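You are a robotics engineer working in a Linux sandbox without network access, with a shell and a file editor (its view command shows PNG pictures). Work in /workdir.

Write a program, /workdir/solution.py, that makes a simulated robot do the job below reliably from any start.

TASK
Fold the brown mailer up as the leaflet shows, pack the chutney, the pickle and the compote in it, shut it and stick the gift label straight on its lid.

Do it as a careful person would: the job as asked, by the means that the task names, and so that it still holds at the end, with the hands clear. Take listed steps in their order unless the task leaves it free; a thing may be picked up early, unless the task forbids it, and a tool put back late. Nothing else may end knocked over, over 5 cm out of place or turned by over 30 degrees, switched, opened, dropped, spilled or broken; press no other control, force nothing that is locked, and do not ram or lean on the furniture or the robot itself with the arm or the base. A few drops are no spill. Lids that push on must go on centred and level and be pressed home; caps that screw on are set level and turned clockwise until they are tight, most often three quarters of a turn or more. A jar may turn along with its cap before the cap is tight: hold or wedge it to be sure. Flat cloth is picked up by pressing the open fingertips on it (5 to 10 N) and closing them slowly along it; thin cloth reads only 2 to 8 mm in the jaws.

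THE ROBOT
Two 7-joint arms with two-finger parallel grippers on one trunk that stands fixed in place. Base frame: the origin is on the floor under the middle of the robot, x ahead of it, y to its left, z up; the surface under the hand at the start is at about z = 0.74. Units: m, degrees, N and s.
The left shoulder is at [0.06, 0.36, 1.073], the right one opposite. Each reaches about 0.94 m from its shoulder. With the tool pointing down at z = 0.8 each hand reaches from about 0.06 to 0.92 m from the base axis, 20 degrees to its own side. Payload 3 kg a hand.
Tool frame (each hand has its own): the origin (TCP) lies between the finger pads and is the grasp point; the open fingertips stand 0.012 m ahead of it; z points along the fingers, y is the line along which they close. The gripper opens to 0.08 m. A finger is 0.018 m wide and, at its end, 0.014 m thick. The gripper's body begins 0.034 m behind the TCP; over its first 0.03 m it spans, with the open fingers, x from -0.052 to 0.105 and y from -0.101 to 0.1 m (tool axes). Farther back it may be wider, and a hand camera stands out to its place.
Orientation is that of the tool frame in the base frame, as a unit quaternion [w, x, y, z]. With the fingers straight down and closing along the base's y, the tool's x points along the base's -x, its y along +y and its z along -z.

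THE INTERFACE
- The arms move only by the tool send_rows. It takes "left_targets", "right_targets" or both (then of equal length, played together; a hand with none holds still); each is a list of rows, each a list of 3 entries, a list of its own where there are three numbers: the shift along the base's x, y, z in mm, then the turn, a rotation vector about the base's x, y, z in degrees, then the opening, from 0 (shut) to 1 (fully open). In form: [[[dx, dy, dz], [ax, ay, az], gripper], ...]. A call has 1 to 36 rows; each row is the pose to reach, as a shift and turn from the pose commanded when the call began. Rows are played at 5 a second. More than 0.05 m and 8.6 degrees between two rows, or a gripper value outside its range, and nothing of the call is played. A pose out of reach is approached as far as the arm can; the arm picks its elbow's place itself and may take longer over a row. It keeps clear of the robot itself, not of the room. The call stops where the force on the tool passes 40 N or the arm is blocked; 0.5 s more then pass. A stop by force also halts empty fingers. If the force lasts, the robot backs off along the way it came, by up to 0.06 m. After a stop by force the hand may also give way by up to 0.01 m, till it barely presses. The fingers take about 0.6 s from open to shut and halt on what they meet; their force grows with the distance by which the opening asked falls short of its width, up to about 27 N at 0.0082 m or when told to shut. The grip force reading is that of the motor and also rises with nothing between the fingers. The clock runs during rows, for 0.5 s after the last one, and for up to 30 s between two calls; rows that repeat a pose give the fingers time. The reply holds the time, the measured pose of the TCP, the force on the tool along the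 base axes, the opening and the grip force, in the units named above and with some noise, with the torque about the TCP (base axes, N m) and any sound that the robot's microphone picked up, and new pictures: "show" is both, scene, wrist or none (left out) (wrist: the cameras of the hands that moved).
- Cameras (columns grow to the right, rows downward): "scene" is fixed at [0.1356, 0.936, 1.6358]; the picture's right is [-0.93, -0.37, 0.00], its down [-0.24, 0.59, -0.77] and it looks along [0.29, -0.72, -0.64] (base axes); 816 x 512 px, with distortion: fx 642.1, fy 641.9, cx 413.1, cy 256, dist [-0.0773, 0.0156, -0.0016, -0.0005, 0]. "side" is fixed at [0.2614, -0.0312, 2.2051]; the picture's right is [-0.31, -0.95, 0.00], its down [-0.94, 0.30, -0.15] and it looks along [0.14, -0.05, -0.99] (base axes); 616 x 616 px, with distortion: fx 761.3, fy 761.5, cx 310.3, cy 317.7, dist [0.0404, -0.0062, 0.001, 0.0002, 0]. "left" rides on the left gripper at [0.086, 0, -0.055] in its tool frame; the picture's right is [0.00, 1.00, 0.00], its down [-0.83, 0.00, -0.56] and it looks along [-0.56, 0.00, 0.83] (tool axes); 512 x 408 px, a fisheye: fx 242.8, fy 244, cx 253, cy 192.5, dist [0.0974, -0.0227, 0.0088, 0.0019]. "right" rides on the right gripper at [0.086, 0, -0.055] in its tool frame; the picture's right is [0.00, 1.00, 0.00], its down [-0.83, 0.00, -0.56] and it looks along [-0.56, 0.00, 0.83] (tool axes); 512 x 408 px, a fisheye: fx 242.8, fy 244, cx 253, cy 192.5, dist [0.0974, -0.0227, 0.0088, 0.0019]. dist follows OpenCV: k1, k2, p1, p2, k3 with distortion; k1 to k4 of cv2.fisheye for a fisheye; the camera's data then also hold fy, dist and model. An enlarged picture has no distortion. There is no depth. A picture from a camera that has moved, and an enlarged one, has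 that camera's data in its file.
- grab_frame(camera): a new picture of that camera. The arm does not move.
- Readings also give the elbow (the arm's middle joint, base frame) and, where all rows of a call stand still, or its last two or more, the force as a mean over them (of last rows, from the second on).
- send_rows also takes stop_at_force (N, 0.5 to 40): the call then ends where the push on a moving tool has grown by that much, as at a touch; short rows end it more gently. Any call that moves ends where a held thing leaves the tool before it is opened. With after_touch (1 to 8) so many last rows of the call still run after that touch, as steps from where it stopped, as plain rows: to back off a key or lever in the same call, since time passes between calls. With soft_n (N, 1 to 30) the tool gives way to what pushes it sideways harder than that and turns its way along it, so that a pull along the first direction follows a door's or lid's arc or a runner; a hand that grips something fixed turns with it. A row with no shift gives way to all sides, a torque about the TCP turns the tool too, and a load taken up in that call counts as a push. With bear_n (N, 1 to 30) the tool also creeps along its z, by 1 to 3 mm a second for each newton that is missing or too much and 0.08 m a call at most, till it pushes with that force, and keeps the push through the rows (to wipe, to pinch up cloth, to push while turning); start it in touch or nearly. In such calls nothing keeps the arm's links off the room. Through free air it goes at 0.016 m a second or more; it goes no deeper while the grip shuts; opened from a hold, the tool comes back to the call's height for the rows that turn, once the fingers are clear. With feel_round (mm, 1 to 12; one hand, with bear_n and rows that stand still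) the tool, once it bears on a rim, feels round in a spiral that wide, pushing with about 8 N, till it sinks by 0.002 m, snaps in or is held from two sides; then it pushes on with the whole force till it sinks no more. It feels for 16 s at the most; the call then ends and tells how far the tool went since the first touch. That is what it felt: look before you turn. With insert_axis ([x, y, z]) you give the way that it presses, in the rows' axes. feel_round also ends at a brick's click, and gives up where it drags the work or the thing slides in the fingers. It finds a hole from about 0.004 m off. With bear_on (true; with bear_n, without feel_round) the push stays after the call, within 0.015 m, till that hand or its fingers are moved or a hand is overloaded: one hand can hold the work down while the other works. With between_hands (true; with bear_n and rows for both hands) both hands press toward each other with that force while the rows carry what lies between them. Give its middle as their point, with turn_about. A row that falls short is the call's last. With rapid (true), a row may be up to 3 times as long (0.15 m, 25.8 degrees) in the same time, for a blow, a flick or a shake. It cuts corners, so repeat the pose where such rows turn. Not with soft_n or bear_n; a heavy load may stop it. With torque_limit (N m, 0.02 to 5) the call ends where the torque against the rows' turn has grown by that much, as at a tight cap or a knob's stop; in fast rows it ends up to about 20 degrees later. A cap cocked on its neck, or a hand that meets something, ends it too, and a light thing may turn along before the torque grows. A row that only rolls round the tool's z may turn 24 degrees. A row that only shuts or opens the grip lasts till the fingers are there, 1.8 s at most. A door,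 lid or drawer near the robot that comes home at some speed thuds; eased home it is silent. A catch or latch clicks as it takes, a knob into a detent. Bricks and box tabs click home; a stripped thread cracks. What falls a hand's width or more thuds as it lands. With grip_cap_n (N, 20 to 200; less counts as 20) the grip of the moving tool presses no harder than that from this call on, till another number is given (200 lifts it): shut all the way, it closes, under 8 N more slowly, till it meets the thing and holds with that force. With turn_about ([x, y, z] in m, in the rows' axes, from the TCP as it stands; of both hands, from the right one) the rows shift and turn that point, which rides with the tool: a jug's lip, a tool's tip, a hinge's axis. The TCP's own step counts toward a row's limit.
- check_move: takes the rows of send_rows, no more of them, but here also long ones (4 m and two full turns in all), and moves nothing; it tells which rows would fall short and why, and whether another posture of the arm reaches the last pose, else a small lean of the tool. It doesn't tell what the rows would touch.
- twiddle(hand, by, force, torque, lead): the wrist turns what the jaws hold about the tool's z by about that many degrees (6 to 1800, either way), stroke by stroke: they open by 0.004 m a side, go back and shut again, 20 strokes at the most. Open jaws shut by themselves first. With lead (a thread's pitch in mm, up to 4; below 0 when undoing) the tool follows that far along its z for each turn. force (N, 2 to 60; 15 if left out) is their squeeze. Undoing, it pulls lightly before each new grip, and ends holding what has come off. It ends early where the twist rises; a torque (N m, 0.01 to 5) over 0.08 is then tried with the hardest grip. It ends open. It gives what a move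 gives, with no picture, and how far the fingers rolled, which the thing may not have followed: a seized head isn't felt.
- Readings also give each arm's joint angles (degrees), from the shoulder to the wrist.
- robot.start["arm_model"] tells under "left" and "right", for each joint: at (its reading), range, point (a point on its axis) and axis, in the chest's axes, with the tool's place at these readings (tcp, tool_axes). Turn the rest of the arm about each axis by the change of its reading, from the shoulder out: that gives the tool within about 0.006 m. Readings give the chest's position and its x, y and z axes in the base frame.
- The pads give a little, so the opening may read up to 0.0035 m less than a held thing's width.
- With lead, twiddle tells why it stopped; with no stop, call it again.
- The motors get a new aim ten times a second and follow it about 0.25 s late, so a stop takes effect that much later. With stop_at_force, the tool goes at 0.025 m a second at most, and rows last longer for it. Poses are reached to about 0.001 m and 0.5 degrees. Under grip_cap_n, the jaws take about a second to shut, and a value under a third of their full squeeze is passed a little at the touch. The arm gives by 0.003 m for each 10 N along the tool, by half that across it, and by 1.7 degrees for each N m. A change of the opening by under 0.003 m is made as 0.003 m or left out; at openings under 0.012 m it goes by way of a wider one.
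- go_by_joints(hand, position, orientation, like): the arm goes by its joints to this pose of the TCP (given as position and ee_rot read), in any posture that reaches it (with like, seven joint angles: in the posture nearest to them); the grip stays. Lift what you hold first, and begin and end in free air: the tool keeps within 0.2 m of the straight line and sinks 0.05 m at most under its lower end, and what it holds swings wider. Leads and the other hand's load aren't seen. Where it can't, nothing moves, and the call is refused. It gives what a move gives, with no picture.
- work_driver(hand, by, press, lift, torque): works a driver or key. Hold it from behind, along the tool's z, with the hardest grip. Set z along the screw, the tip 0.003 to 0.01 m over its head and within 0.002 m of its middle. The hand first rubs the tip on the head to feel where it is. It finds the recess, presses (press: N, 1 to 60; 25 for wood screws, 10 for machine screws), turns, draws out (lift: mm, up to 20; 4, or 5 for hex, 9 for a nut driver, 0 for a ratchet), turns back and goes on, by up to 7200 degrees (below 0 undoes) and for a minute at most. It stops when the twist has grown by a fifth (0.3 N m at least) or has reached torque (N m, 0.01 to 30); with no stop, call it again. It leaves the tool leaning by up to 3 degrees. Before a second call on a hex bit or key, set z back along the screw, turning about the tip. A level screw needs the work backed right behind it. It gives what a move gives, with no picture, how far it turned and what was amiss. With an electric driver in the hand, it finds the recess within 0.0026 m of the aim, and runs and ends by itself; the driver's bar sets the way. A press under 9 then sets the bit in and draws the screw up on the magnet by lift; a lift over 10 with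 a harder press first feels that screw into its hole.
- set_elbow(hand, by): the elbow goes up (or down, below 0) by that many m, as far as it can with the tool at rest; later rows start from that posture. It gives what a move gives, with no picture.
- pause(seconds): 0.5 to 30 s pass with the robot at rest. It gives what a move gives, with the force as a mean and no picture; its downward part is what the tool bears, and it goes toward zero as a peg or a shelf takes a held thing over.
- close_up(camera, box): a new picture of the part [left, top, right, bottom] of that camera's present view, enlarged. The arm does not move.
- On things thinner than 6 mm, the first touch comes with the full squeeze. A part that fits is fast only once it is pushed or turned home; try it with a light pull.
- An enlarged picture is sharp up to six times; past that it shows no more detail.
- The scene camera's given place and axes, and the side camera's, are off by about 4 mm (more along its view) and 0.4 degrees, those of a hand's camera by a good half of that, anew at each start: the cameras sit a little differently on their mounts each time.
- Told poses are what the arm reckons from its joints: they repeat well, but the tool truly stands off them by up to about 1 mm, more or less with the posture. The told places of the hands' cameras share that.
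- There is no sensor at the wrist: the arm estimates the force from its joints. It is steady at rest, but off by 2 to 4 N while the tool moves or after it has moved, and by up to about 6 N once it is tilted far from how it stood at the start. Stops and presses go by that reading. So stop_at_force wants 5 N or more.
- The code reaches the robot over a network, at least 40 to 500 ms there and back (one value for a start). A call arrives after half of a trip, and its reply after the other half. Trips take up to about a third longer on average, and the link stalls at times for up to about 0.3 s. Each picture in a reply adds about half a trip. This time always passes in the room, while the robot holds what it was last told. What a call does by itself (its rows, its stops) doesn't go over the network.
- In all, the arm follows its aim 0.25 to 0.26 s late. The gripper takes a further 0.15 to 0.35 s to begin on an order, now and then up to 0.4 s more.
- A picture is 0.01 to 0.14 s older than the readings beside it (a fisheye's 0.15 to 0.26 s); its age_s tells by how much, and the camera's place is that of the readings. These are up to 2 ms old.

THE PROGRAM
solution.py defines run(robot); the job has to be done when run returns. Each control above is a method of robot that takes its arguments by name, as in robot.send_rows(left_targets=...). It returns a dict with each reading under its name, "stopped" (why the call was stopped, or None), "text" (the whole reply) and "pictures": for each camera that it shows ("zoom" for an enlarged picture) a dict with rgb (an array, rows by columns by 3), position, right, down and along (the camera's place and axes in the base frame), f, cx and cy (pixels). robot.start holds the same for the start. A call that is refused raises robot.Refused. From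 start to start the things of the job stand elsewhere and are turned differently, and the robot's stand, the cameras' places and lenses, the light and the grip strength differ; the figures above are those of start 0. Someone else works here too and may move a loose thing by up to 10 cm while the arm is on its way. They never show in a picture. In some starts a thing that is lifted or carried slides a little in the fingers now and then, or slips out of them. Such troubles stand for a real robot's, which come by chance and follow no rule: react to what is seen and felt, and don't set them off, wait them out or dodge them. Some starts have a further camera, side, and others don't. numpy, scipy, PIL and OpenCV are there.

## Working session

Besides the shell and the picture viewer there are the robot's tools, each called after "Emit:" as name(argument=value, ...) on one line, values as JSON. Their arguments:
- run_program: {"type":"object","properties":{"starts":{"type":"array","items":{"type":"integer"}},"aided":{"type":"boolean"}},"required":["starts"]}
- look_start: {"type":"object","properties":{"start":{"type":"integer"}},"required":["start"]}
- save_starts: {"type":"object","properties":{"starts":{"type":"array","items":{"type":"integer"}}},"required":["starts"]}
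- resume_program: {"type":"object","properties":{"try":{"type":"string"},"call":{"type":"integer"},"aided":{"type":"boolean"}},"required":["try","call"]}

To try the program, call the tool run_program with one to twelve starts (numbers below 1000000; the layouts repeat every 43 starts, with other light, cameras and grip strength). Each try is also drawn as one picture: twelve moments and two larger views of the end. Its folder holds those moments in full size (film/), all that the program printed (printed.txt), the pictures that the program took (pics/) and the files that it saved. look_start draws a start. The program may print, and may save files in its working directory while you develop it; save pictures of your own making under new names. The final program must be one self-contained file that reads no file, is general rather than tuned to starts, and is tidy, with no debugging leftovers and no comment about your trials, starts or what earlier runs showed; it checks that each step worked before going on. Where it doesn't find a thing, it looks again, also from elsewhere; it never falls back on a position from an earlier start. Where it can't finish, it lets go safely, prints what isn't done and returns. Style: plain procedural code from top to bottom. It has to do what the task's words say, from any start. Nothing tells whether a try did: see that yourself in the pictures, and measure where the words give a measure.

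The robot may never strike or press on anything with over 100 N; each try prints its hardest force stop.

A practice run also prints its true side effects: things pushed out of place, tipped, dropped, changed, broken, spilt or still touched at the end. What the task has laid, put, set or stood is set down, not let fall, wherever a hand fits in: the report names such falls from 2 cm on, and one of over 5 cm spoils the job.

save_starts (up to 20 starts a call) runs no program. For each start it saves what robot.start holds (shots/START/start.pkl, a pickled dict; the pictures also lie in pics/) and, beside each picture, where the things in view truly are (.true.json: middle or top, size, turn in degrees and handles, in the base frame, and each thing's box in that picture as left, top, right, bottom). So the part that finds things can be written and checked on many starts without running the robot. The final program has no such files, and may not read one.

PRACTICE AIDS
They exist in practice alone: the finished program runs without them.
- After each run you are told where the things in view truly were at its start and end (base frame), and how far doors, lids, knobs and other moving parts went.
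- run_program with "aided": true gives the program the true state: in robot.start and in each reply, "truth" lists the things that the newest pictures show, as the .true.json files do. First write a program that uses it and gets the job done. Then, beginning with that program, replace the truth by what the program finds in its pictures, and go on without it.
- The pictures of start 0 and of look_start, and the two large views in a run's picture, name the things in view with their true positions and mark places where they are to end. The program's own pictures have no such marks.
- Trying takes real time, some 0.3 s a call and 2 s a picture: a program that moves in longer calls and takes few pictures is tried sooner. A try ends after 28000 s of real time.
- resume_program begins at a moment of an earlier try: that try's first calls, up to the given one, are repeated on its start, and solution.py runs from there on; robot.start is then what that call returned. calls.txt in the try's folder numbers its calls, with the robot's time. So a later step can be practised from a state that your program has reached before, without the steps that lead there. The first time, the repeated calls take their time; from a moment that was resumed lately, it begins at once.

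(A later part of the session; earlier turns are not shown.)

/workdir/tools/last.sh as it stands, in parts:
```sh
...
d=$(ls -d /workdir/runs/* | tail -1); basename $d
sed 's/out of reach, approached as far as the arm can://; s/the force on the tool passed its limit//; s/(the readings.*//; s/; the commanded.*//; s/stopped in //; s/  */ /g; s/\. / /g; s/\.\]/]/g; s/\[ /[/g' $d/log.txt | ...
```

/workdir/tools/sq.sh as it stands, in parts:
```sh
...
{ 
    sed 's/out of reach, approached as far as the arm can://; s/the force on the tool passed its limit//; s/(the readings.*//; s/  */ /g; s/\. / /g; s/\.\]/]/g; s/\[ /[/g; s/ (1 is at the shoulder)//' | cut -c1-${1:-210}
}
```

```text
truly, parts that move: brown mailer right lid wing turns from 90 (shut) to 0 (open) degrees: 0 at the start, -1.4 to 172 on the way, 94.7 at the end; brown mailer lid turns from 90 (shut) to 0 (open) degrees: -0 at the start, -1.5 to 91.5 on the way, 91.5 at the end; brown mailer right back ear turns from 90 (shut) to 0 (open) degrees: 0 at the start, 0 to 172 on the way, 89.6 at the end; brown mailer left inner wall turns from 90 (shut) to 0 (open) degrees: 0 at the start, 0 to 140.8 on the way, 91.8 at the end; brown mailer back wall turns from 90 (shut) to 0 (open) degrees: -0 at the start, -0 to 92 on the way, 90.6 at the end; brown mailer left wall top turns from 90 (shut) to 0 (open) degrees: 0 at the start, -0.2 to 89.6 on the way, 87.6 at the end; brown mailer tuck flap turns from 90 (shut) to 0 (open) degrees: -0 at the start, -0.2 to 116.9 on the way, 88.1 at the end; brown mailer left outer wall turns from 90 (shut) to 0 (open) degrees: 0 at the start, 0 to 90.4 on the way, 89.6 at the end
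DONE

start 5: the program ran to its end; ended at 1070 s after 530 calls; force stops 3, the hardest at 40 N; side effects: none; picture: runs/110_start5/film.png
truly, at the start (base frame, m): brown mailer middle [0.416, -0.031, 0.741], turned -98.0 degrees; chutney middle [0.6, 0.178, 0.762], turned -58.0 degrees; brown mailer inside top [0.419, -0.032, 0.743], turned -98.0 degrees; pickle middle [0.714, 0.156, 0.762], turned 87.0 degrees; compote middle [0.379, 0.396, 0.762], turned -85.0 degrees; gift label middle [0.602, -0.409, 0.815], turned -122.0 degrees; brown mailer left inner wall middle [0.444, 0.185, 0.741], turned to 0.0 degrees (shut 90.0, open 0.0); brown mailer right back ear middle [0.497, -0.178, 0.741], turned to 0.0 degrees (shut 90.0, open 0.0); brown mailer left wall top middle [0.439, 0.148, 0.741], turned to 0.0 degrees (shut 90.0, open 0.0); brown mailer right outer wall middle [0.397, -0.173, 0.741], turned to 0.0 degrees (shut 90.0, open 0.0); brown mailer back wall middle [0.516, -0.044, 0.741], turned to -0.0 degrees (shut 90.0, open 0.0); brown mailer right lid wing middle [0.599, -0.179, 0.741], turned to 0.0 degrees (shut 90.0, open 0.0); brown mailer right wall top middle [0.392, -0.21, 0.741], turned to 0.0 degrees (shut 90.0, open 0.0); brown mailer left outer wall middle [0.434, 0.111, 0.741], turned to 0.0 degrees (shut 90.0, open 0.0); brown mailer lid middle [0.614, -0.057, 0.741], turned to -0.0 degrees (shut 90.0, open 0.0); brown mailer right inner wall middle [0.387, -0.247, 0.741], turned to 0.0 degrees (shut 90.0, open 0.0)
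truly, at the end (base frame, m): gift label middle [0.462, 0.013, 0.81], turned -91.0 degrees; brown mailer lid middle [0.459, 0.034, 0.808], turned to 91.5 degrees (shut 90.0, open 0.0); brown mailer back wall middle [0.524, 0.033, 0.776], turned to 90.6 degrees (shut 90.0, open 0.0); brown mailer left wall top middle [0.459, 0.139, 0.811], turned to 87.3 degrees (shut 90.0, open 0.0); brown mailer right wall top middle [0.457, -0.072, 0.811], turned to 86.1 degrees (shut 90.0, open 0.0); brown mailer left lid wing middle [0.459, 0.129, 0.782], turned to 94.5 degrees (shut 90.0, open 0.0); brown mailer right lid wing middle [0.458, -0.064, 0.782], turned to 89.2 degrees (shut 90.0, open 0.0); brown mailer tuck flap middle [0.394, 0.034, 0.775], turned to 88.1 degrees (shut 90.0, open 0.0); brown mailer front wall middle [0.391, 0.034, 0.776], turned to 89.4 degrees (shut 90.0, open 0.0); brown mailer left inner wall middle [0.459, 0.135, 0.777], turned to 92.1 degrees (shut 90.0, open 0.0); brown mailer right inner wall middle [0.457, -0.068, 0.777], turned to 93.3 degrees (shut 90.0, open 0.0); brown mailer left outer wall middle [0.459, 0.142, 0.776], turned to 89.6 degrees (shut 90.0, open 0.0); brown mailer right outer wall middle [0.457, -0.075, 0.776], turned to 89.6 degrees (shut 90.0, open 0.0); brown mailer left front ear middle [0.422, 0.139, 0.775], turned to 89.6 degrees (shut 90.0, open 0.0); brown mailer right front ear middle [0.421, -0.071, 0.775], turned to 89.6 degrees (shut 90.0, open 0.0); label feeder middle [0.625, -0.423, 0.777], turned -122.0 degrees
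truly, parts that move: brown mailer left inner wall turns from 90 (shut) to 0 (open) degrees: 0 at the start, 0 to 140.5 on the way, 92.1 at the end; brown mailer right back ear turns from 90 (shut) to 0 (open) degrees: 0 at the start, 0 to 172 on the way, 89.6 at the end; brown mailer left wall top turns from 90 (shut) to 0 (open) degrees: 0 at the start, -0.3 to 89.9 on the way, 87.3 at the end; brown mailer right outer wall turns from 90 (shut) to 0 (open) degrees: 0 at the start, 0 to 90.4 on the way, 89.6 at the end; brown mailer back wall turns from 90 (shut) to 0 (open) degrees: -0 at the start, -0 to 91.7 on the way, 90.6 at the end; brown mailer right lid wing turns from 90 (shut) to 0 (open) degrees: 0 at the start, -4 to 172 on the way, 89.2 at the end; brown mailer right wall top turns from 90 (shut) to 0 (open) degrees: 0 at the start, -0.3 to 89.1 on the way, 86.1 at the end; brown mailer left outer wall turns from 90 (shut) to 0 (open) degrees: 0 at the start, 0 to 90.4 on the way, 89.6 at the end
DONE

start 25: the program ran to its end; ended at 869 s after 591 calls; force stops 4, the hardest at 40 N; side effects: none; picture: runs/110_start25/film.png
truly, at the start (base frame, m): brown mailer middle [0.44, -0.019, 0.741], turned -121.0 degrees; chutney middle [0.509, 0.255, 0.762], turned -123.0 degrees; brown mailer inside top [0.443, -0.021, 0.743], turned -121.0 degrees; pickle middle [0.701, 0.192, 0.762], turned 170.0 degrees; compote middle [0.409, 0.283, 0.762], turned -3.0 degrees; gift label middle [0.558, -0.47, 0.815], turned -71.0 degrees; brown mailer left inner wall middle [0.552, 0.168, 0.741], turned to 0.0 degrees (shut 90.0, open 0.0); brown mailer left wall top middle [0.533, 0.136, 0.741], turned to 0.0 degrees (shut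 90.0, open 0.0); brown mailer left outer wall middle [0.514, 0.103, 0.741], turned to 0.0 degrees (shut 90.0, open 0.0); brown mailer left front ear middle [0.424, 0.148, 0.741], turned to -0.0 degrees (shut 90.0, open 0.0); brown mailer tuck flap middle [0.694, -0.172, 0.741], turned to -0.0 degrees (shut 90.0, open 0.0); brown mailer right lid wing middle [0.549, -0.228, 0.741], turned to 0.0 degrees (shut 90.0, open 0.0); brown mailer lid middle [0.612, -0.122, 0.741], turned to -0.0 degrees (shut 90.0, open 0.0); brown mailer left back ear middle [0.595, 0.045, 0.741], turned to 0.0 degrees (shut 90.0, open 0.0); leaflet middle [0.937, -0.203, 0.873], turned -86.0 degrees; label feeder middle [0.582, -0.462, 0.777], turned -71.0 degrees
truly, at the end (base frame, m): brown mailer middle [0.467, 0.033, 0.741], turned -86.0 degrees; gift label middle [0.468, 0.015, 0.81], turned -86.0 degrees; brown mailer lid middle [0.468, 0.033, 0.808], turned to 91.5 degrees (shut 90.0, open 0.0); brown mailer back wall middle [0.533, 0.037, 0.776], turned to 90.5 degrees (shut 90.0, open 0.0); brown mailer right wall top middle [0.474, -0.072, 0.811], turned to 87.5 degrees (shut 90.0, open 0.0); brown mailer left wall top middle [0.46, 0.138, 0.811], turned to 87.4 degrees (shut 90.0, open 0.0); brown mailer right lid wing middle [0.474, -0.061, 0.782], turned to 97.4 degrees (shut 90.0, open 0.0); brown mailer left lid wing middle [0.461, 0.128, 0.782], turned to 94.4 degrees (shut 90.0, open 0.0); brown mailer tuck flap middle [0.403, 0.029, 0.775], turned to 88.1 degrees (shut 90.0, open 0.0); brown mailer front wall middle [0.4, 0.028, 0.776], turned to 89.4 degrees (shut 90.0, open 0.0); brown mailer right inner wall middle [0.474, -0.068, 0.777], turned to 91.9 degrees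 (shut 90.0, open 0.0); brown mailer left inner wall middle [0.46, 0.134, 0.777], turned to 92.0 degrees (shut 90.0, open 0.0); brown mailer right outer wall middle [0.474, -0.075, 0.776], turned to 89.6 degrees (shut 90.0, open 0.0); brown mailer left outer wall middle [0.46, 0.141, 0.776], turned to 89.6 degrees (shut 90.0, open 0.0); brown mailer right front ear middle [0.437, -0.075, 0.775], turned to 89.6 degrees (shut 90.0, open 0.0); brown mailer left front ear middle [0.423, 0.135, 0.775], turned to 89.6 degrees (shut 90.0, open 0.0)
truly, parts that move: brown mailer left inner wall turns from 90 (shut) to 0 (open) degrees: 0 at the start, 0 to 139.9 on the way, 92 at the end; brown mailer left wall top turns from 90 (shut) to 0 (open) degrees: 0 at the start, -0.3 to 88.9 on the way, 87.4 at the end; brown mailer left outer wall turns from 90 (shut) to 0 (open) degrees: 0 at the start, 0 to 90.4 on the way, 89.6 at the end; brown mailer left front ear turns from 90 (shut) to 0 (open) degrees: -0 at the start, -0 to 172 on the way, 89.6 at the end; brown mailer tuck flap turns from 90 (shut) to 0 (open) degrees: -0 at the start, -0 to 115.8 on the way, 88.1 at the end; brown mailer right lid wing turns from 90 (shut) to 0 (open) degrees: 0 at the start, -8.8 to 172 on the way, 97.4 at the end; brown mailer lid turns from 90 (shut) to 0 (open) degrees: -0 at the start, -1 to 91.5 on the way, 91.5 at the end; brown mailer left back ear turns from 90 (shut) to 0 (open) degrees: 0 at the start, 0 to 172 on the way, 89.6 at the end
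DONE

start 23: the program ran to its end; ended at 1089 s after 521 calls; force stops 1, the hardest at 40 N; side effects: none; picture: runs/110_start23/film.png
truly, at the start (base frame, m): brown mailer middle [0.462, -0.092, 0.741], turned -101.0 degrees; chutney middle [0.485, 0.23, 0.762], turned -102.0 degrees; brown mailer inside top [0.466, -0.092, 0.743], turned -101.0 degrees; pickle middle [0.677, 0.186, 0.762], turned 172.0 degrees; compote middle [0.386, 0.281, 0.762], turned -58.0 degrees; gift label middle [0.693, -0.358, 0.815], turned -122.0 degrees; label feeder middle [0.715, -0.372, 0.777], turned -122.0 degrees; brown mailer right lid wing middle [0.637, -0.25, 0.741], turned to 0.0 degrees (shut 90.0, open 0.0); brown mailer right back ear middle [0.534, -0.243, 0.741], turned to 0.0 degrees (shut 90.0, open 0.0); brown mailer left inner wall middle [0.502, 0.123, 0.741], turned to 0.0 degrees (shut 90.0, open 0.0); brown mailer lid middle [0.659, -0.129, 0.741], turned to -0.0 degrees (shut 90.0, open 0.0); brown mailer left wall top middle [0.495, 0.086, 0.741], turned to 0.0 degrees (shut 90.0, open 0.0); brown mailer right wall top middle [0.428, -0.269, 0.741], turned to 0.0 degrees (shut 90.0, open 0.0); brown mailer right inner wall middle [0.421, -0.306, 0.741], turned to 0.0 degrees (shut 90.0, open 0.0); brown mailer right outer wall middle [0.435, -0.232, 0.741], turned to 0.0 degrees (shut 90.0, open 0.0); brown mailer back wall middle [0.561, -0.111, 0.741], turned to -0.0 degrees (shut 90.0, open 0.0)
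truly, at the end (base frame, m): gift label middle [0.459, -0.011, 0.81], turned -89.0 degrees; brown mailer lid middle [0.455, 0.01, 0.808], turned to 91.5 degrees (shut 90.0, open 0.0); brown mailer back wall middle [0.52, 0.013, 0.776], turned to 90.5 degrees (shut 90.0, open 0.0); brown mailer left wall top middle [0.45, 0.116, 0.811], turned to 86.0 degrees (shut 90.0, open 0.0); brown mailer right wall top middle [0.458, -0.095, 0.811], turned to 88.1 degrees (shut 90.0, open 0.0); brown mailer left lid wing middle [0.451, 0.105, 0.782], turned to 94.8 degrees (shut 90.0, open 0.0); brown mailer right lid wing middle [0.459, -0.085, 0.782], turned to 93.9 degrees (shut 90.0, open 0.0); brown mailer tuck flap middle [0.391, 0.008, 0.775], turned to 88.1 degrees (shut 90.0, open 0.0); brown mailer front wall middle [0.387, 0.008, 0.776], turned to 89.4 degrees (shut 90.0, open 0.0); brown mailer left inner wall middle [0.45, 0.112, 0.777], turned to 93.4 degrees (shut 90.0, open 0.0); brown mailer right inner wall middle [0.458, -0.091, 0.777], turned to 91.3 degrees (shut 90.0, open 0.0); brown mailer left outer wall middle [0.45, 0.119, 0.776], turned to 89.6 degrees (shut 90.0, open 0.0); brown mailer right outer wall middle [0.458, -0.098, 0.776], turned to 89.6 degrees (shut 90.0, open 0.0); brown mailer left front ear middle [0.413, 0.114, 0.775], turned to 89.6 degrees (shut 90.0, open 0.0); brown mailer right front ear middle [0.421, -0.096, 0.775], turned to 89.6 degrees (shut 90.0, open 0.0); label feeder middle [0.715, -0.372, 0.777], turned -123.0 degrees
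truly, parts that move: brown mailer right lid wing turns from 90 (shut) to 0 (open) degrees: 0 at the start, -3.4 to 172 on the way, 93.9 at the end; brown mailer right back ear turns from 90 (shut) to 0 (open) degrees: 0 at the start, 0 to 172 on the way, 89.6 at the end; brown mailer left inner wall turns from 90 (shut) to 0 (open) degrees: 0 at the start, 0 to 139.9 on the way, 93.4 at the end; brown mailer lid turns from 90 (shut) to 0 (open) degrees: -0 at the start, -1.2 to 91.5 on the way, 91.5 at the end; brown mailer left wall top turns from 90 (shut) to 0 (open) degrees: 0 at the start, -0.3 to 89.2 on the way, 86 at the end; brown mailer right wall top turns from 90 (shut) to 0 (open) degrees: 0 at the start, -0.3 to 89.3 on the way, 88.1 at the end; brown mailer right inner wall turns from 90 (shut) to 0 (open) degrees: 0 at the start, 0 to 139.7 on the way, 91.3 at the end; brown mailer right outer wall turns from 90 (shut) to 0 (open) degrees: 0 at the start, 0 to 90.4 on the way, 89.6 at the end
DONE

start 17: the program ran to its end; ended at 812 s after 518 calls; force stops 0; side effects: none; picture: runs/110_start17/film.png
truly, at the start (base frame, m): brown mailer middle [0.394, 0.037, 0.741], turned -83.0 degrees; chutney middle [0.452, 0.383, 0.762], turned -177.0 degrees; brown mailer inside top [0.398, 0.037, 0.743], turned -83.0 degrees; pickle middle [0.338, 0.344, 0.762], turned 4.0 degrees; compote middle [0.619, 0.35, 0.762], turned 72.0 degrees; gift label middle [0.649, -0.197, 0.815], turned -56.0 degrees; brown mailer back wall middle [0.494, 0.05, 0.741], turned to -0.0 degrees (shut 90.0, open 0.0); brown mailer right back ear middle [0.51, -0.085, 0.741], turned to 0.0 degrees (shut 90.0, open 0.0); brown mailer right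 outer wall middle [0.412, -0.105, 0.741], turned to 0.0 degrees (shut 90.0, open 0.0); brown mailer lid middle [0.593, 0.062, 0.741], turned to -0.0 degrees (shut 90.0, open 0.0); brown mailer right lid wing middle [0.609, -0.06, 0.741], turned to 0.0 degrees (shut 90.0, open 0.0); brown mailer right wall top middle [0.417, -0.143, 0.741], turned to 0.0 degrees (shut 90.0, open 0.0); brown mailer right inner wall middle [0.421, -0.18, 0.741], turned to 0.0 degrees (shut 90.0, open 0.0); brown mailer left back ear middle [0.476, 0.183, 0.741], turned to 0.0 degrees (shut 90.0, open 0.0); brown mailer front wall middle [0.294, 0.024, 0.741], turned to 0.0 degrees (shut 90.0, open 0.0); brown mailer right front ear middle [0.312, -0.11, 0.741], turned to -0.0 degrees (shut 90.0, open 0.0)
truly, at the end (base frame, m): gift label middle [0.457, 0.008, 0.81], turned -90.0 degrees; brown mailer lid middle [0.457, 0.029, 0.808], turned to 91.5 degrees (shut 90.0, open 0.0); brown mailer back wall middle [0.523, 0.029, 0.776], turned to 90.6 degrees (shut 90.0, open 0.0); brown mailer right wall top middle [0.457, -0.077, 0.811], turned to 85.7 degrees (shut 90.0, open 0.0); brown mailer left wall top middle [0.456, 0.134, 0.811], turned to 87.8 degrees (shut 90.0, open 0.0); brown mailer left lid wing middle [0.457, 0.124, 0.782], turned to 94.4 degrees (shut 90.0, open 0.0); brown mailer right lid wing middle [0.458, -0.067, 0.782], turned to 94.1 degrees (shut 90.0, open 0.0); brown mailer tuck flap middle [0.393, 0.028, 0.775], turned to 88.1 degrees (shut 90.0, open 0.0); brown mailer front wall middle [0.39, 0.028, 0.776], turned to 89.4 degrees (shut 90.0, open 0.0); brown mailer right inner wall middle [0.457, -0.073, 0.777], turned to 93.7 degrees (shut 90.0, open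 0.0); brown mailer left inner wall middle [0.456, 0.13, 0.777], turned to 91.6 degrees (shut 90.0, open 0.0); brown mailer right outer wall middle [0.457, -0.08, 0.776], turned to 89.6 degrees (shut 90.0, open 0.0); brown mailer left outer wall middle [0.456, 0.137, 0.776], turned to 89.6 degrees (shut 90.0, open 0.0); brown mailer right front ear middle [0.42, -0.077, 0.775], turned to 89.6 degrees (shut 90.0, open 0.0); brown mailer left front ear middle [0.419, 0.134, 0.775], turned to 89.6 degrees (shut 90.0, open 0.0); label feeder middle [0.671, -0.183, 0.777], turned -56.0 degrees
truly, parts that move: brown mailer back wall turns from 90 (shut) to 0 (open) degrees: -0 at the start, -0 to 91.9 on the way, 90.6 at the end; brown mailer right back ear turns from 90 (shut) to 0 (open) degrees: 0 at the start, 0 to 172 on the way, 89.6 at the end; brown mailer right outer wall turns from 90 (shut) to 0 (open) degrees: 0 at the start, 0 to 90.4 on the way, 89.6 at the end; brown mailer lid turns from 90 (shut) to 0 (open) degrees: -0 at the start, -1.8 to 91.5 on the way, 91.5 at the end; brown mailer right lid wing turns from 90 (shut) to 0 (open) degrees: 0 at the start, -7.6 to 172 on the way, 94.1 at the end; brown mailer right wall top turns from 90 (shut) to 0 (open) degrees: 0 at the start, -0.2 to 88.7 on the way, 85.7 at the end; brown mailer right inner wall turns from 90 (shut) to 0 (open) degrees: 0 at the start, 0 to 139.8 on the way, 93.7 at the end; brown mailer left back ear turns from 90 (shut) to 0 (open) degrees: 0 at the start, 0 to 172 on the way, 89.6 at the end
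DONE

start 3: the program ran to its end; ended at 886 s after 505 calls; force stops 0; side effects: none; picture: runs/110_start3/film.png
truly, at the start (base frame, m): brown mailer middle [0.506, -0.067, 0.741], turned -56.0 degrees; chutney middle [0.628, 0.22, 0.762], turned -14.0 degrees; brown mailer inside top [0.51, -0.065, 0.743], turned -56.0 degrees; pickle middle [0.466, 0.347, 0.762], turned 111.0 degrees; compote middle [0.797, 0.183, 0.762], turned -123.0 degrees; gift label middle [0.698, -0.33, 0.815], turned -81.0 degrees; brown mailer right outer wall middle [0.587, -0.186, 0.741], turned to 0.0 degrees (shut 90.0, open 0.0); brown mailer right front ear middle [0.5, -0.235, 0.741], turned to -0.0 degrees (shut 90.0, open 0.0); brown mailer right wall top middle [0.608, -0.217, 0.741], turned to 0.0 degrees (shut 90.0, open 0.0); brown mailer front wall middle [0.423, -0.124, 0.741], turned to 0.0 degrees (shut 90.0, open 0.0); brown mailer right back ear middle [0.665, -0.123, 0.741], turned to 0.0 degrees (shut 90.0, open 0.0); brown mailer left lid wing middle [0.604, 0.148, 0.741], turned to 0.0 degrees (shut 90.0, open 0.0); brown mailer left back ear middle [0.513, 0.101, 0.741], turned to 0.0 degrees (shut 90.0, open 0.0); brown mailer back wall middle [0.59, -0.01, 0.741], turned to -0.0 degrees (shut 90.0, open 0.0); brown mailer right inner wall middle [0.629, -0.248, 0.741], turned to 0.0 degrees (shut 90.0, open 0.0); brown mailer left inner wall middle [0.384, 0.113, 0.741], turned to 0.0 degrees (shut 90.0, open 0.0)
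truly, at the end (base frame, m): gift label middle [0.464, 0.003, 0.81], turned -86.0 degrees; brown mailer lid middle [0.461, 0.024, 0.808], turned to 91.5 degrees (shut 90.0, open 0.0); brown mailer back wall middle [0.526, 0.028, 0.776], turned to 90.6 degrees (shut 90.0, open 0.0); brown mailer right wall top middle [0.467, -0.081, 0.811], turned to 87.9 degrees (shut 90.0, open 0.0); brown mailer left wall top middle [0.453, 0.129, 0.811], turned to 86.6 degrees (shut 90.0, open 0.0); brown mailer left lid wing middle [0.454, 0.119, 0.782], turned to 93.6 degrees (shut 90.0, open 0.0); brown mailer right lid wing middle [0.467, -0.073, 0.782], turned to 89.2 degrees (shut 90.0, open 0.0); brown mailer tuck flap middle [0.396, 0.019, 0.775], turned to 88.1 degrees (shut 90.0, open 0.0); brown mailer front wall middle [0.393, 0.019, 0.776], turned to 89.4 degrees (shut 90.0, open 0.0); brown mailer right inner wall middle [0.467, -0.078, 0.777], turned to 91.5 degrees (shut 90.0, open 0.0); brown mailer left inner wall middle [0.453, 0.125, 0.777], turned to 92.8 degrees (shut 90.0, open 0.0); brown mailer right outer wall middle [0.467, -0.085, 0.776], turned to 89.6 degrees (shut 90.0, open 0.0); brown mailer left outer wall middle [0.453, 0.132, 0.776], turned to 89.6 degrees (shut 90.0, open 0.0); brown mailer right front ear middle [0.43, -0.084, 0.775], turned to 89.6 degrees (shut 90.0, open 0.0); brown mailer left front ear middle [0.416, 0.126, 0.775], turned to 89.6 degrees (shut 90.0, open 0.0); label feeder middle [0.724, -0.327, 0.777], turned -81.0 degrees
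truly, parts that move: brown mailer right outer wall turns from 90 (shut) to 0 (open) degrees: 0 at the start, 0 to 90.4 on the way, 89.6 at the end; brown mailer right front ear turns from 90 (shut) to 0 (open) degrees: -0 at the start, -0 to 172 on the way, 89.6 at the end; brown mailer right wall top turns from 90 (shut) to 0 (open) degrees: 0 at the start, -0.3 to 89.1 on the way, 87.9 at the end; brown mailer front wall turns from 90 (shut) to 0 (open) degrees: 0 at the start, 0 to 91.1 on the way, 89.4 at the end; brown mailer right back ear turns from 90 (shut) to 0 (open) degrees: 0 at the start, 0 to 172 on the way, 89.6 at the end; brown mailer left lid wing turns from 90 (shut) to 0 (open) degrees: 0 at the start, -2.9 to 172 on the way, 93.6 at the end; brown mailer left back ear turns from 90 (shut) to 0 (open) degrees: 0 at the start, 0 to 172 on the way, 89.6 at the end; brown mailer back wall turns from 90 (shut) to 0 (open) degrees: -0 at the start, -0 to 92 on the way, 90.6 at the end
DONE

start 1: the program ran to its end; ended at 934 s after 514 calls; force stops 1, the hardest at 40 N; side effects: none; picture: runs/110_start1/film.png
truly, at the start (base frame, m): brown mailer middle [0.453, -0.102, 0.741], turned -84.0 degrees; chutney middle [0.616, 0.124, 0.762], turned 13.0 degrees; brown mailer inside top [0.457, -0.101, 0.743], turned -84.0 degrees; pickle middle [0.603, 0.241, 0.762], turned -97.0 degrees; compote middle [0.764, 0.135, 0.762], turned 125.0 degrees; gift label middle [0.705, -0.357, 0.815], turned -72.0 degrees; brown mailer left inner wall middle [0.431, 0.116, 0.741], turned to 0.0 degrees (shut 90.0, open 0.0); brown mailer left wall top middle [0.435, 0.078, 0.741], turned to 0.0 degrees (shut 90.0, open 0.0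); brown mailer left back ear middle [0.539, 0.043, 0.741], turned to 0.0 degrees (shut 90.0, open 0.0); brown mailer right inner wall middle [0.475, -0.319, 0.741], turned to 0.0 degrees (shut 90.0, open 0.0); brown mailer right wall top middle [0.471, -0.281, 0.741], turned to 0.0 degrees (shut 90.0, open 0.0); brown mailer left outer wall middle [0.439, 0.041, 0.741], turned to 0.0 degrees (shut 90.0, open 0.0); brown mailer right back ear middle [0.566, -0.226, 0.741], turned to 0.0 degrees (shut 90.0, open 0.0); brown mailer right outer wall middle [0.467, -0.244, 0.741], turned to 0.0 degrees (shut 90.0, open 0.0); brown mailer left lid wing middle [0.641, 0.041, 0.741], turned to 0.0 degrees (shut 90.0, open 0.0); label feeder middle [0.73, -0.349, 0.777], turned -72.0 degrees
truly, at the end (base frame, m): brown mailer middle [0.461, 0.007, 0.741], turned -87.0 degrees; gift label middle [0.463, -0.014, 0.81], turned -87.0 degrees; brown mailer lid middle [0.462, 0.007, 0.808], turned to 91.5 degrees (shut 90.0, open 0.0); brown mailer back wall middle [0.527, 0.01, 0.776], turned to 90.5 degrees (shut 90.0, open 0.0); brown mailer right wall top middle [0.466, -0.098, 0.811], turned to 87.3 degrees (shut 90.0, open 0.0); brown mailer left wall top middle [0.456, 0.112, 0.811], turned to 85.7 degrees (shut 90.0, open 0.0); brown mailer right lid wing middle [0.466, -0.087, 0.782], turned to 96.7 degrees (shut 90.0, open 0.0); brown mailer left lid wing middle [0.457, 0.102, 0.782], turned to 93.2 degrees (shut 90.0, open 0.0); brown mailer tuck flap middle [0.397, 0.004, 0.775], turned to 88.1 degrees (shut 90.0, open 0.0); brown mailer front wall middle [0.394, 0.003, 0.776], turned to 89.4 degrees (shut 90.0, open 0.0); brown mailer right inner wall middle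 [0.465, -0.095, 0.777], turned to 92.0 degrees (shut 90.0, open 0.0); brown mailer left inner wall middle [0.456, 0.108, 0.777], turned to 93.7 degrees (shut 90.0, open 0.0); brown mailer right outer wall middle [0.466, -0.102, 0.776], turned to 89.6 degrees (shut 90.0, open 0.0); brown mailer left outer wall middle [0.456, 0.115, 0.776], turned to 89.6 degrees (shut 90.0, open 0.0); brown mailer right front ear middle [0.429, -0.1, 0.775], turned to 89.6 degrees (shut 90.0, open 0.0); brown mailer left front ear middle [0.419, 0.11, 0.775], turned to 89.6 degrees (shut 90.0, open 0.0)
truly, parts that move: brown mailer left inner wall turns from 90 (shut) to 0 (open) degrees: 0 at the start, 0 to 141 on the way, 93.7 at the end; brown mailer left wall top turns from 90 (shut) to 0 (open) degrees: 0 at the start, -0.3 to 89.2 on the way, 85.7 at the end; brown mailer left back ear turns from 90 (shut) to 0 (open) degrees: 0 at the start, 0 to 172 on the way, 89.6 at the end; brown mailer right inner wall turns from 90 (shut) to 0 (open) degrees: 0 at the start, 0 to 139.6 on the way, 92 at the end; brown mailer right wall top turns from 90 (shut) to 0 (open) degrees: 0 at the start, -0.3 to 88.7 on the way, 87.3 at the end; brown mailer left outer wall turns from 90 (shut) to 0 (open) degrees: 0 at the start, 0 to 90.4 on the way, 89.6 at the end; brown mailer right back ear turns from 90 (shut) to 0 (open) degrees: 0 at the start, 0 to 172 on the way, 89.6 at the end; brown mailer right outer wall turns from 90 (shut) to 0 (open) degrees: 0 at the start, 0 to 90.4 on the way, 89.6 at the end
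DONE

start 4: the program ran to its end; ended at 1003 s after 535 calls; force stops 2, the hardest at 40 N; side effects: none; picture: runs/110_start4/film.png
truly, at the start (base frame, m): brown mailer middle [0.453, -0.19, 0.741], turned -69.0 degrees; chutney middle [0.414, 0.269, 0.762], turned 12.0 degrees; brown mailer inside top [0.457, -0.188, 0.743], turned -69.0 degrees; pickle middle [0.596, 0.181, 0.762], turned -105.0 degrees; compote middle [0.581, 0.092, 0.762], turned -99.0 degrees; gift label middle [0.663, -0.473, 0.815], turned -57.0 degrees; brown mailer left lid wing middle [0.596, -0.002, 0.741], turned to 0.0 degrees (shut 90.0, open 0.0); brown mailer right outer wall middle [0.505, -0.323, 0.741], turned to 0.0 degrees (shut 90.0, open 0.0); brown mailer right wall top middle [0.519, -0.358, 0.741], turned to 0.0 degrees (shut 90.0, open 0.0); brown mailer right front ear middle [0.409, -0.352, 0.741], turned to -0.0 degrees (shut 90.0, open 0.0); brown mailer left back ear middle [0.497, -0.028, 0.741], turned to 0.0 degrees (shut 90.0, open 0.0); brown mailer right inner wall middle [0.533, -0.393, 0.741], turned to 0.0 degrees (shut 90.0, open 0.0); brown mailer right back ear middle [0.595, -0.279, 0.741], turned to 0.0 degrees (shut 90.0, open 0.0); brown mailer front wall middle [0.359, -0.226, 0.741], turned to 0.0 degrees (shut 90.0, open 0.0); brown mailer left inner wall middle [0.374, 0.014, 0.741], turned to 0.0 degrees (shut 90.0, open 0.0); brown mailer back wall middle [0.547, -0.153, 0.741], turned to -0.0 degrees (shut 90.0, open 0.0)
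truly, at the end (base frame, m): gift label middle [0.454, -0.023, 0.81], turned -90.0 degrees; brown mailer lid middle [0.448, -0.001, 0.808], turned to 91.5 degrees (shut 90.0, open 0.0); brown mailer back wall middle [0.513, -0.002, 0.776], turned to 90.6 degrees (shut 90.0, open 0.0); brown mailer left wall top middle [0.449, 0.105, 0.811], turned to 86.2 degrees (shut 90.0, open 0.0); brown mailer right wall top middle [0.446, -0.106, 0.811], turned to 86.9 degrees (shut 90.0, open 0.0); brown mailer right lid wing middle [0.447, -0.096, 0.782], turned to 93.9 degrees (shut 90.0, open 0.0); brown mailer left lid wing middle [0.449, 0.095, 0.782], turned to 92.8 degrees (shut 90.0, open 0.0); brown mailer tuck flap middle [0.384, 0.0, 0.775], turned to 88.1 degrees (shut 90.0, open 0.0); brown mailer front wall middle [0.38, 0.0, 0.776], turned to 89.4 degrees (shut 90.0, open 0.0); brown mailer left inner wall middle [0.449, 0.101, 0.777], turned to 93.2 degrees (shut 90.0, open 0.0); brown mailer right inner wall middle [0.446, -0.102, 0.777], turned to 92.5 degrees (shut 90.0, open 0.0); brown mailer left outer wall middle [0.449, 0.108, 0.776], turned to 89.6 degrees (shut 90.0, open 0.0); brown mailer right outer wall middle [0.446, -0.109, 0.776], turned to 89.6 degrees (shut 90.0, open 0.0); brown mailer left front ear middle [0.412, 0.105, 0.775], turned to 89.6 degrees (shut 90.0, open 0.0); brown mailer right front ear middle [0.409, -0.105, 0.775], turned to 89.6 degrees (shut 90.0, open 0.0); label feeder middle [0.686, -0.458, 0.777], turned -57.0 degrees
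truly, parts that move: brown mailer left lid wing turns from 90 (shut) to 0 (open) degrees: 0 at the start, -3.8 to 172 on the way, 92.8 at the end; brown mailer right outer wall turns from 90 (shut) to 0 (open) degrees: 0 at the start, 0 to 90.4 on the way, 89.6 at the end; brown mailer right wall top turns from 90 (shut) to 0 (open) degrees: 0 at the start, -0.3 to 89.4 on the way, 86.9 at the end; brown mailer right front ear turns from 90 (shut) to 0 (open) degrees: -0 at the start, -0 to 172 on the way, 89.6 at the end; brown mailer left back ear turns from 90 (shut) to 0 (open) degrees: 0 at the start, 0 to 172 on the way, 89.6 at the end; brown mailer right inner wall turns from 90 (shut) to 0 (open) degrees: 0 at the start, 0 to 139.6 on the way, 92.5 at the end; brown mailer right back ear turns from 90 (shut) to 0 (open) degrees: 0 at the start, 0 to 172 on the way, 89.6 at the end; brown mailer front wall turns from 90 (shut) to 0 (open) degrees: 0 at the start, 0 to 90.5 on the way, 89.4 at the end
DONE

start 7: the program ran to its end; ended at 861 s after 513 calls; force stops 1, the hardest at 40 N; side effects: none; picture: runs/110_start7/film.png
truly, at the start (base frame, m): brown mailer middle [0.427, -0.15, 0.741], turned -69.0 degrees; chutney middle [0.427, 0.172, 0.762], turned -150.0 degrees; brown mailer inside top [0.43, -0.149, 0.743], turned -69.0 degrees; pickle middle [0.774, 0.03, 0.762], turned 97.0 degrees; compote middle [0.381, 0.291, 0.762], turned -147.0 degrees; gift label middle [0.484, -0.5, 0.815], turned -71.0 degrees; brown mailer right back ear middle [0.568, -0.241, 0.741], turned to 0.0 degrees (shut 90.0, open 0.0); brown mailer right wall top middle [0.491, -0.319, 0.741], turned to 0.0 degrees (shut 90.0,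 open 0.0); brown mailer right outer wall middle [0.477, -0.284, 0.741], turned to 0.0 degrees (shut 90.0, open 0.0); brown mailer right lid wing middle [0.659, -0.193, 0.741], turned to 0.0 degrees (shut 90.0, open 0.0); brown mailer right inner wall middle [0.504, -0.354, 0.741], turned to 0.0 degrees (shut 90.0, open 0.0); brown mailer left lid wing middle [0.571, 0.037, 0.741], turned to 0.0 degrees (shut 90.0, open 0.0); brown mailer left back ear middle [0.472, 0.012, 0.741], turned to 0.0 degrees (shut 90.0, open 0.0); brown mailer back wall middle [0.521, -0.114, 0.741], turned to -0.0 degrees (shut 90.0, open 0.0); brown mailer left inner wall middle [0.349, 0.054, 0.741], turned to 0.0 degrees (shut 90.0, open 0.0); label feeder middle [0.508, -0.491, 0.777], turned -71.0 degrees
truly, at the end (base frame, m): brown mailer middle [0.452, 0.011, 0.741], turned -87.0 degrees; gift label middle [0.453, -0.006, 0.81], turned -87.0 degrees; brown mailer lid middle [0.452, 0.011, 0.808], turned to 91.5 degrees (shut 90.0, open 0.0); brown mailer back wall middle [0.518, 0.015, 0.776], turned to 90.6 degrees (shut 90.0, open 0.0); brown mailer left wall top middle [0.445, 0.116, 0.811], turned to 87.8 degrees (shut 90.0, open 0.0); brown mailer right wall top middle [0.458, -0.094, 0.811], turned to 87.7 degrees (shut 90.0, open 0.0); brown mailer left lid wing middle [0.447, 0.106, 0.782], turned to 93.6 degrees (shut 90.0, open 0.0); brown mailer right lid wing middle [0.458, -0.082, 0.782], turned to 98.5 degrees (shut 90.0, open 0.0); brown mailer tuck flap middle [0.388, 0.007, 0.775], turned to 88.1 degrees (shut 90.0, open 0.0); brown mailer front wall middle [0.385, 0.007, 0.776], turned to 89.4 degrees (shut 90.0, open 0.0); brown mailer left inner wall middle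 [0.445, 0.112, 0.777], turned to 91.6 degrees (shut 90.0, open 0.0); brown mailer right inner wall middle [0.458, -0.09, 0.777], turned to 91.7 degrees (shut 90.0, open 0.0); brown mailer left outer wall middle [0.445, 0.119, 0.776], turned to 89.6 degrees (shut 90.0, open 0.0); brown mailer right outer wall middle [0.458, -0.097, 0.776], turned to 89.6 degrees (shut 90.0, open 0.0); brown mailer left front ear middle [0.409, 0.114, 0.775], turned to 89.6 degrees (shut 90.0, open 0.0); brown mailer right front ear middle [0.421, -0.096, 0.775], turned to 89.6 degrees (shut 90.0, open 0.0)
truly, parts that move: brown mailer right back ear turns from 90 (shut) to 0 (open) degrees: 0 at the start, 0 to 172 on the way, 89.6 at the end; brown mailer right wall top turns from 90 (shut) to 0 (open) degrees: 0 at the start, -0.2 to 89 on the way, 87.7 at the end; brown mailer right outer wall turns from 90 (shut) to 0 (open) degrees: 0 at the start, 0 to 90.4 on the way, 89.6 at the end; brown mailer right lid wing turns from 90 (shut) to 0 (open) degrees: 0 at the start, -6.9 to 172 on the way, 98.5 at the end; brown mailer right inner wall turns from 90 (shut) to 0 (open) degrees: 0 at the start, 0 to 139.4 on the way, 91.7 at the end; brown mailer left lid wing turns from 90 (shut) to 0 (open) degrees: 0 at the start, -2.8 to 172 on the way, 93.6 at the end; brown mailer left back ear turns from 90 (shut) to 0 (open) degrees: 0 at the start, 0 to 172 on the way, 89.6 at the end; brown mailer back wall turns from 90 (shut) to 0 (open) degrees: -0 at the start, -0 to 91.9 on the way, 90.6 at the end
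DONE

start 8: the program ran to its end; ended at 840 s after 531 calls; force stops 0; side effects: none; picture: runs/110_start8/film.png
truly, at the start (base frame, m): brown mailer middle [0.527, -0.015, 0.741], turned -96.0 degrees; chutney middle [0.416, 0.233, 0.762], turned -170.0 degrees; brown mailer inside top [0.531, -0.016, 0.743], turned -96.0 degrees; pickle middle [0.799, 0.279, 0.762], turned 112.0 degrees; compote middle [0.631, 0.278, 0.762], turned 39.0 degrees; gift label middle [0.663, -0.291, 0.815], turned -122.0 degrees; label feeder middle [0.685, -0.305, 0.777], turned -122.0 degrees; brown mailer right back ear middle [0.611, -0.16, 0.741], turned to 0.0 degrees (shut 90.0, open 0.0); brown mailer right inner wall middle [0.503, -0.232, 0.741], turned to 0.0 degrees (shut 90.0, open 0.0); brown mailer right wall top middle [0.507, -0.195, 0.741], turned to 0.0 degrees (shut 90.0, open 0.0); brown mailer right outer wall middle [0.511, -0.157, 0.741], turned to 0.0 degrees (shut 90.0, open 0.0); brown mailer right lid wing middle [0.714, -0.16, 0.741], turned to 0.0 degrees (shut 90.0, open 0.0); brown mailer left inner wall middle [0.551, 0.202, 0.741], turned to 0.0 degrees (shut 90.0, open 0.0); brown mailer left front ear middle [0.443, 0.13, 0.741], turned to -0.0 degrees (shut 90.0, open 0.0); brown mailer left wall top middle [0.547, 0.165, 0.741], turned to 0.0 degrees (shut 90.0, open 0.0); brown mailer left outer wall middle [0.543, 0.127, 0.741], turned to 0.0 degrees (shut 90.0, open 0.0)
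truly, at the end (base frame, m): gift label middle [0.46, -0.001, 0.81], turned -88.0 degrees; brown mailer lid middle [0.459, 0.019, 0.808], turned to 91.5 degrees (shut 90.0, open 0.0); brown mailer back wall middle [0.524, 0.022, 0.776], turned to 90.5 degrees (shut 90.0, open 0.0); brown mailer right wall top middle [0.462, -0.086, 0.811], turned to 87.5 degrees (shut 90.0, open 0.0); brown mailer left wall top middle [0.454, 0.125, 0.811], turned to 86.5 degrees (shut 90.0, open 0.0); brown mailer left lid wing middle [0.455, 0.114, 0.782], turned to 94.6 degrees (shut 90.0, open 0.0); brown mailer right lid wing middle [0.463, -0.078, 0.782], turned to 89.2 degrees (shut 90.0, open 0.0); brown mailer tuck flap middle [0.395, 0.017, 0.775], turned to 88.1 degrees (shut 90.0, open 0.0); brown mailer front wall middle [0.392, 0.017, 0.776], turned to 89.4 degrees (shut 90.0, open 0.0); brown mailer right inner wall middle [0.462, -0.082, 0.777], turned to 91.9 degrees (shut 90.0, open 0.0); brown mailer left inner wall middle [0.454, 0.121, 0.777], turned to 92.9 degrees (shut 90.0, open 0.0); brown mailer right outer wall middle [0.463, -0.089, 0.776], turned to 89.6 degrees (shut 90.0, open 0.0); brown mailer left outer wall middle [0.454, 0.128, 0.776], turned to 89.6 degrees (shut 90.0, open 0.0); brown mailer right front ear middle [0.426, -0.087, 0.775], turned to 89.6 degrees (shut 90.0, open 0.0); brown mailer left front ear middle [0.418, 0.123, 0.775], turned to 89.6 degrees (shut 90.0, open 0.0); label feeder middle [0.685, -0.305, 0.777], turned -122.0 degrees
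truly, parts that move: brown mailer right back ear turns from 90 (shut) to 0 (open) degrees: 0 at the start, 0 to 172 on the way, 89.6 at the end; brown mailer right inner wall turns from 90 (shut) to 0 (open) degrees: 0 at the start, 0 to 139.2 on the way, 91.9 at the end; brown mailer right wall top turns from 90 (shut) to 0 (open) degrees: 0 at the start, -0.3 to 88.8 on the way, 87.5 at the end; brown mailer right outer wall turns from 90 (shut) to 0 (open) degrees: 0 at the start, 0 to 90.4 on the way, 89.6 at the end; brown mailer right lid wing turns from 90 (shut) to 0 (open) degrees: 0 at the start, -7.1 to 172 on the way, 89.2 at the end; brown mailer left inner wall turns from 90 (shut) to 0 (open) degrees: 0 at the start, 0 to 140.3 on the way, 92.9 at the end; brown mailer left front ear turns from 90 (shut) to 0 (open) degrees: -0 at the start, -0 to 172 on the way, 89.6 at the end; brown mailer left wall top turns from 90 (shut) to 0 (open) degrees: 0 at the start, -0.3 to 89.2 on the way, 86.5 at the end
DONE
```

```bash
cd /workdir && cp -r src src_bak13; for d in runs/110_*; do echo "=== $(basename $d) lowfits $(grep -c '^   fit' $d/log.txt)"; awk '/STOP|SHORT|REFUSED|Error/{print; p=1; next} /^== STAGE/{next} p&&/^\[/{print "      -> " $3,$4,$5; p=0}' $d/log.txt | sed 's/out of reach, approached as far as the arm can://; s/the force on the tool passed its limit//; s/(the readings.*//; s/; the commanded.*//; s/stopped in //; s/ (1 is at the shoulder)//; s/  */ /g' | cut -c1-130 | tr '\n' ' '; echo; grep 'jars_in_box' $d/log.txt | tail -1 | sed 's/.*sw \[[^]]*\]//; s/  */ /g'; grep 'label_on_lid' $d/log.txt | tail -1 | sed 's/|.*sw \[[^]]*\]//; s/  */ /g'; done
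```

```text
=== 110_start0 lowfits 4
 STOP 68 row 7 (right hand): at 40 N   -> slide_blank | [  STOP 84 row 13 (right hand): at 40 N   -> slide_blank | [1.6  STOP 101 row 10 (right hand): at 40 N   -> slide_blank | [1.4  STOP 496 row 3 (right hand): at 40 N   -> label_drift nan |  REFUSED 504 go_by_joints it found no way there; nothing moved  -> observe ['left'] 253 
 chut[28. 0. 25.] pick[-24. 54. 25.] comp[-25. -32. 25.]
[543 905s] label_on_lid [ -1.2 -17. -0.1] gift[ -2. -17. 70.]t2 yaw-0 z[68. 72.]
=== 110_start1 lowfits 0
 STOP 320 row 5 (left hand): at 40 N   -> observe ['right'] 159  REFUSED 473 go_by_joints it found no way there; nothing moved  -> observe ['left'] 244 
 chut[27. 0. 25.] pick[-24. 54. 25.] comp[-24. -34. 25.]
[512 933s] label_on_lid [ 2.2 -20.5 -0.2] gift[ 1. -21. 70.]t2 yaw-0 z[68. 72.]
=== 110_start17 lowfits 4
 STOP 390 row 6 (left hand): the held thing left the tool  -> carry_jar compote (np.float64(0.1902949127603838),  REFUSED 477 go_by_joints it found no way there; nothing moved  -> observe ['left'] 239 
 chut[30. 1. 25.] pick[-25. 55. 25.] comp[-24. -33. 25.]
[516 811s] label_on_lid [ 0.5 -20. -0.1] gift[ 0. -21. 70.]t2 yaw-0 z[68. 72.]
=== 110_start20 lowfits 4
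 STOP 69 row 6 (right hand): at 40 N   -> slide_blank | [-1.4  STOP 168 row 3 (right hand): at 40 N   -> bend_flap right |  STOP 288 row 14 (left hand): at 42 N   -> observe ['left'] 154  SHORT 321 right hand row 7 (row 7: the arm would meet the other arm; short by 0.003 m and 0.0 degrees)  -> raise_side_wall right |  SHORT 323 right hand row 1 (row 1: the arm would meet the other arm; short by 0.015 m and 0.0 degrees)  -> observe ['right'] right  STOP 418 row 7 (left hand): the held thing left the tool  -> carry_jar compote (np.float64(-0.23886382871881146),  REFUSED 506 go_by_joints it found no way there; nothing moved  -> observe ['left'] 255 
 chut[29. 0. 25.] pick[-23. 54. 25.] comp[-23. -33. 25.]
[545 869s] label_on_lid [ 1.7 -22.5 0.4] gift[ 1. -22. 70.]t2 yaw-1 z[68. 72.]
=== 110_start23 lowfits 9
 STOP 326 row 6 (left hand): at 40 N   -> observe ['right'] 148  STOP 444 row 3 (left hand): the held thing left the tool  -> release_wing right | 
 chut[32. -1. 25.] pick[-25. 53. 25.] comp[-25. -34. 25.]
[519 1086s] label_on_lid [ 5.8 -21.2 -1.9] gift[ 4. -21. 70.]t2 yaw-1 z[68. 72.]
=== 110_start25 lowfits 17
 STOP 36 row 8 (left hand): the held thing left the tool  -> carry_jar compote (0,  STOP 79 row 4 (right hand): at 40 N   -> slide_blank | [  STOP 96 row 2 (right hand): at 40 N   -> slide_blank | [  STOP 112 row 2 (right hand): at 40 N   -> slide_blank | [  STOP 129 row 8 (right hand): at 40 N   -> slide_blank | [ 
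 chut[26. 0. 25.] pick[-27. 55. 25.] comp[-25. -34. 25.]
[589 868s] label_on_lid [ 1.2 -17.2 -0.3] gift[ 0. -18. 70.]t2 yaw0 z[68. 72.]
=== 110_start3 lowfits 0
 REFUSED 464 go_by_joints it found no way there; nothing moved  -> observe ['left'] 248 
 chut[32. 0. 25.] pick[-23. 53. 25.] comp[-23. -33. 25.]
[503 885s] label_on_lid [ 3.1 -20.5 -0.3] gift[ 3. -21. 70.]t2 yaw0 z[68. 72.]
=== 110_start4 lowfits 6
 STOP 45 row 1 (left hand): at 40 N   -> pick_jar chutney 0  STOP 331 row 6 (left hand): at 40 N   -> observe ['right'] 154  STOP 465 row 2 (left hand): the held thing left the tool  -> lower_lid | [17.1 
 chut[27. -0. 25.] pick[-25. 53. 25.] comp[-25. -33. 25.]
[533 1002s] label_on_lid [ 7.7 -21.9 0.6] gift[ 7. -22. 70.]t2 yaw1 z[68. 72.]
=== 110_start40 lowfits 8
 STOP 87 row 26 (right hand): at 40 N   -> slide_blank | [-6.1  STOP 433 row 7 (left hand): the held thing left the tool  -> carry_jar compote (np.float64(0.8801070082393238),  STOP 484 row 13 (left hand): the held thing left the tool  -> bend_tuck_flap True | 
 chut[26. 1. 25.] pick[-26. 55. 25.] comp[-26. -32. 25.]
[562 973s] label_on_lid [ 3.7 -22.5 0.5] gift[ 3. -22. 70.]t2 yaw-0 z[68. 72.]
=== 110_start5 lowfits 4
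 STOP 69 row 11 (right hand): at 40 N   -> slide_blank | [0.9  STOP 276 row 16 (left hand): at 40 N   -> observe ['left'] 148  STOP 326 row 5 (left hand): at 40 N   -> observe ['right'] 145 
 chut[28. 1. 25.] pick[-26. 55. 25.] comp[-24. -33. 25.]
[528 1068s] label_on_lid [ 4.5 -20.5 -1. ] gift[ 4. -21. 70.]t2 yaw-1 z[68. 72.]
=== 110_start7 lowfits 7
 STOP 321 row 5 (left hand): at 40 N   -> observe ['right'] 158 
 chut[31. -0. 25.] pick[-24. 56. 25.] comp[-25. -34. 25.]
[511 860s] label_on_lid [ 0.7 -17.4 -0.2] gift[ 0. -17. 70.]t2 yaw-0 z[68. 72.]
=== 110_start8 lowfits 6
 STOP 451 row 13 (left hand): the held thing left the tool  -> bend_tuck_flap True | 
 chut[30. -1. 25.] pick[-25. 53. 25.] comp[-25. -34. 25.]
[529 840s] label_on_lid [ 1.6 -20.2 -0.6] gift[ 1. -20. 70.]t2 yaw-0 z[68. 72.]
```

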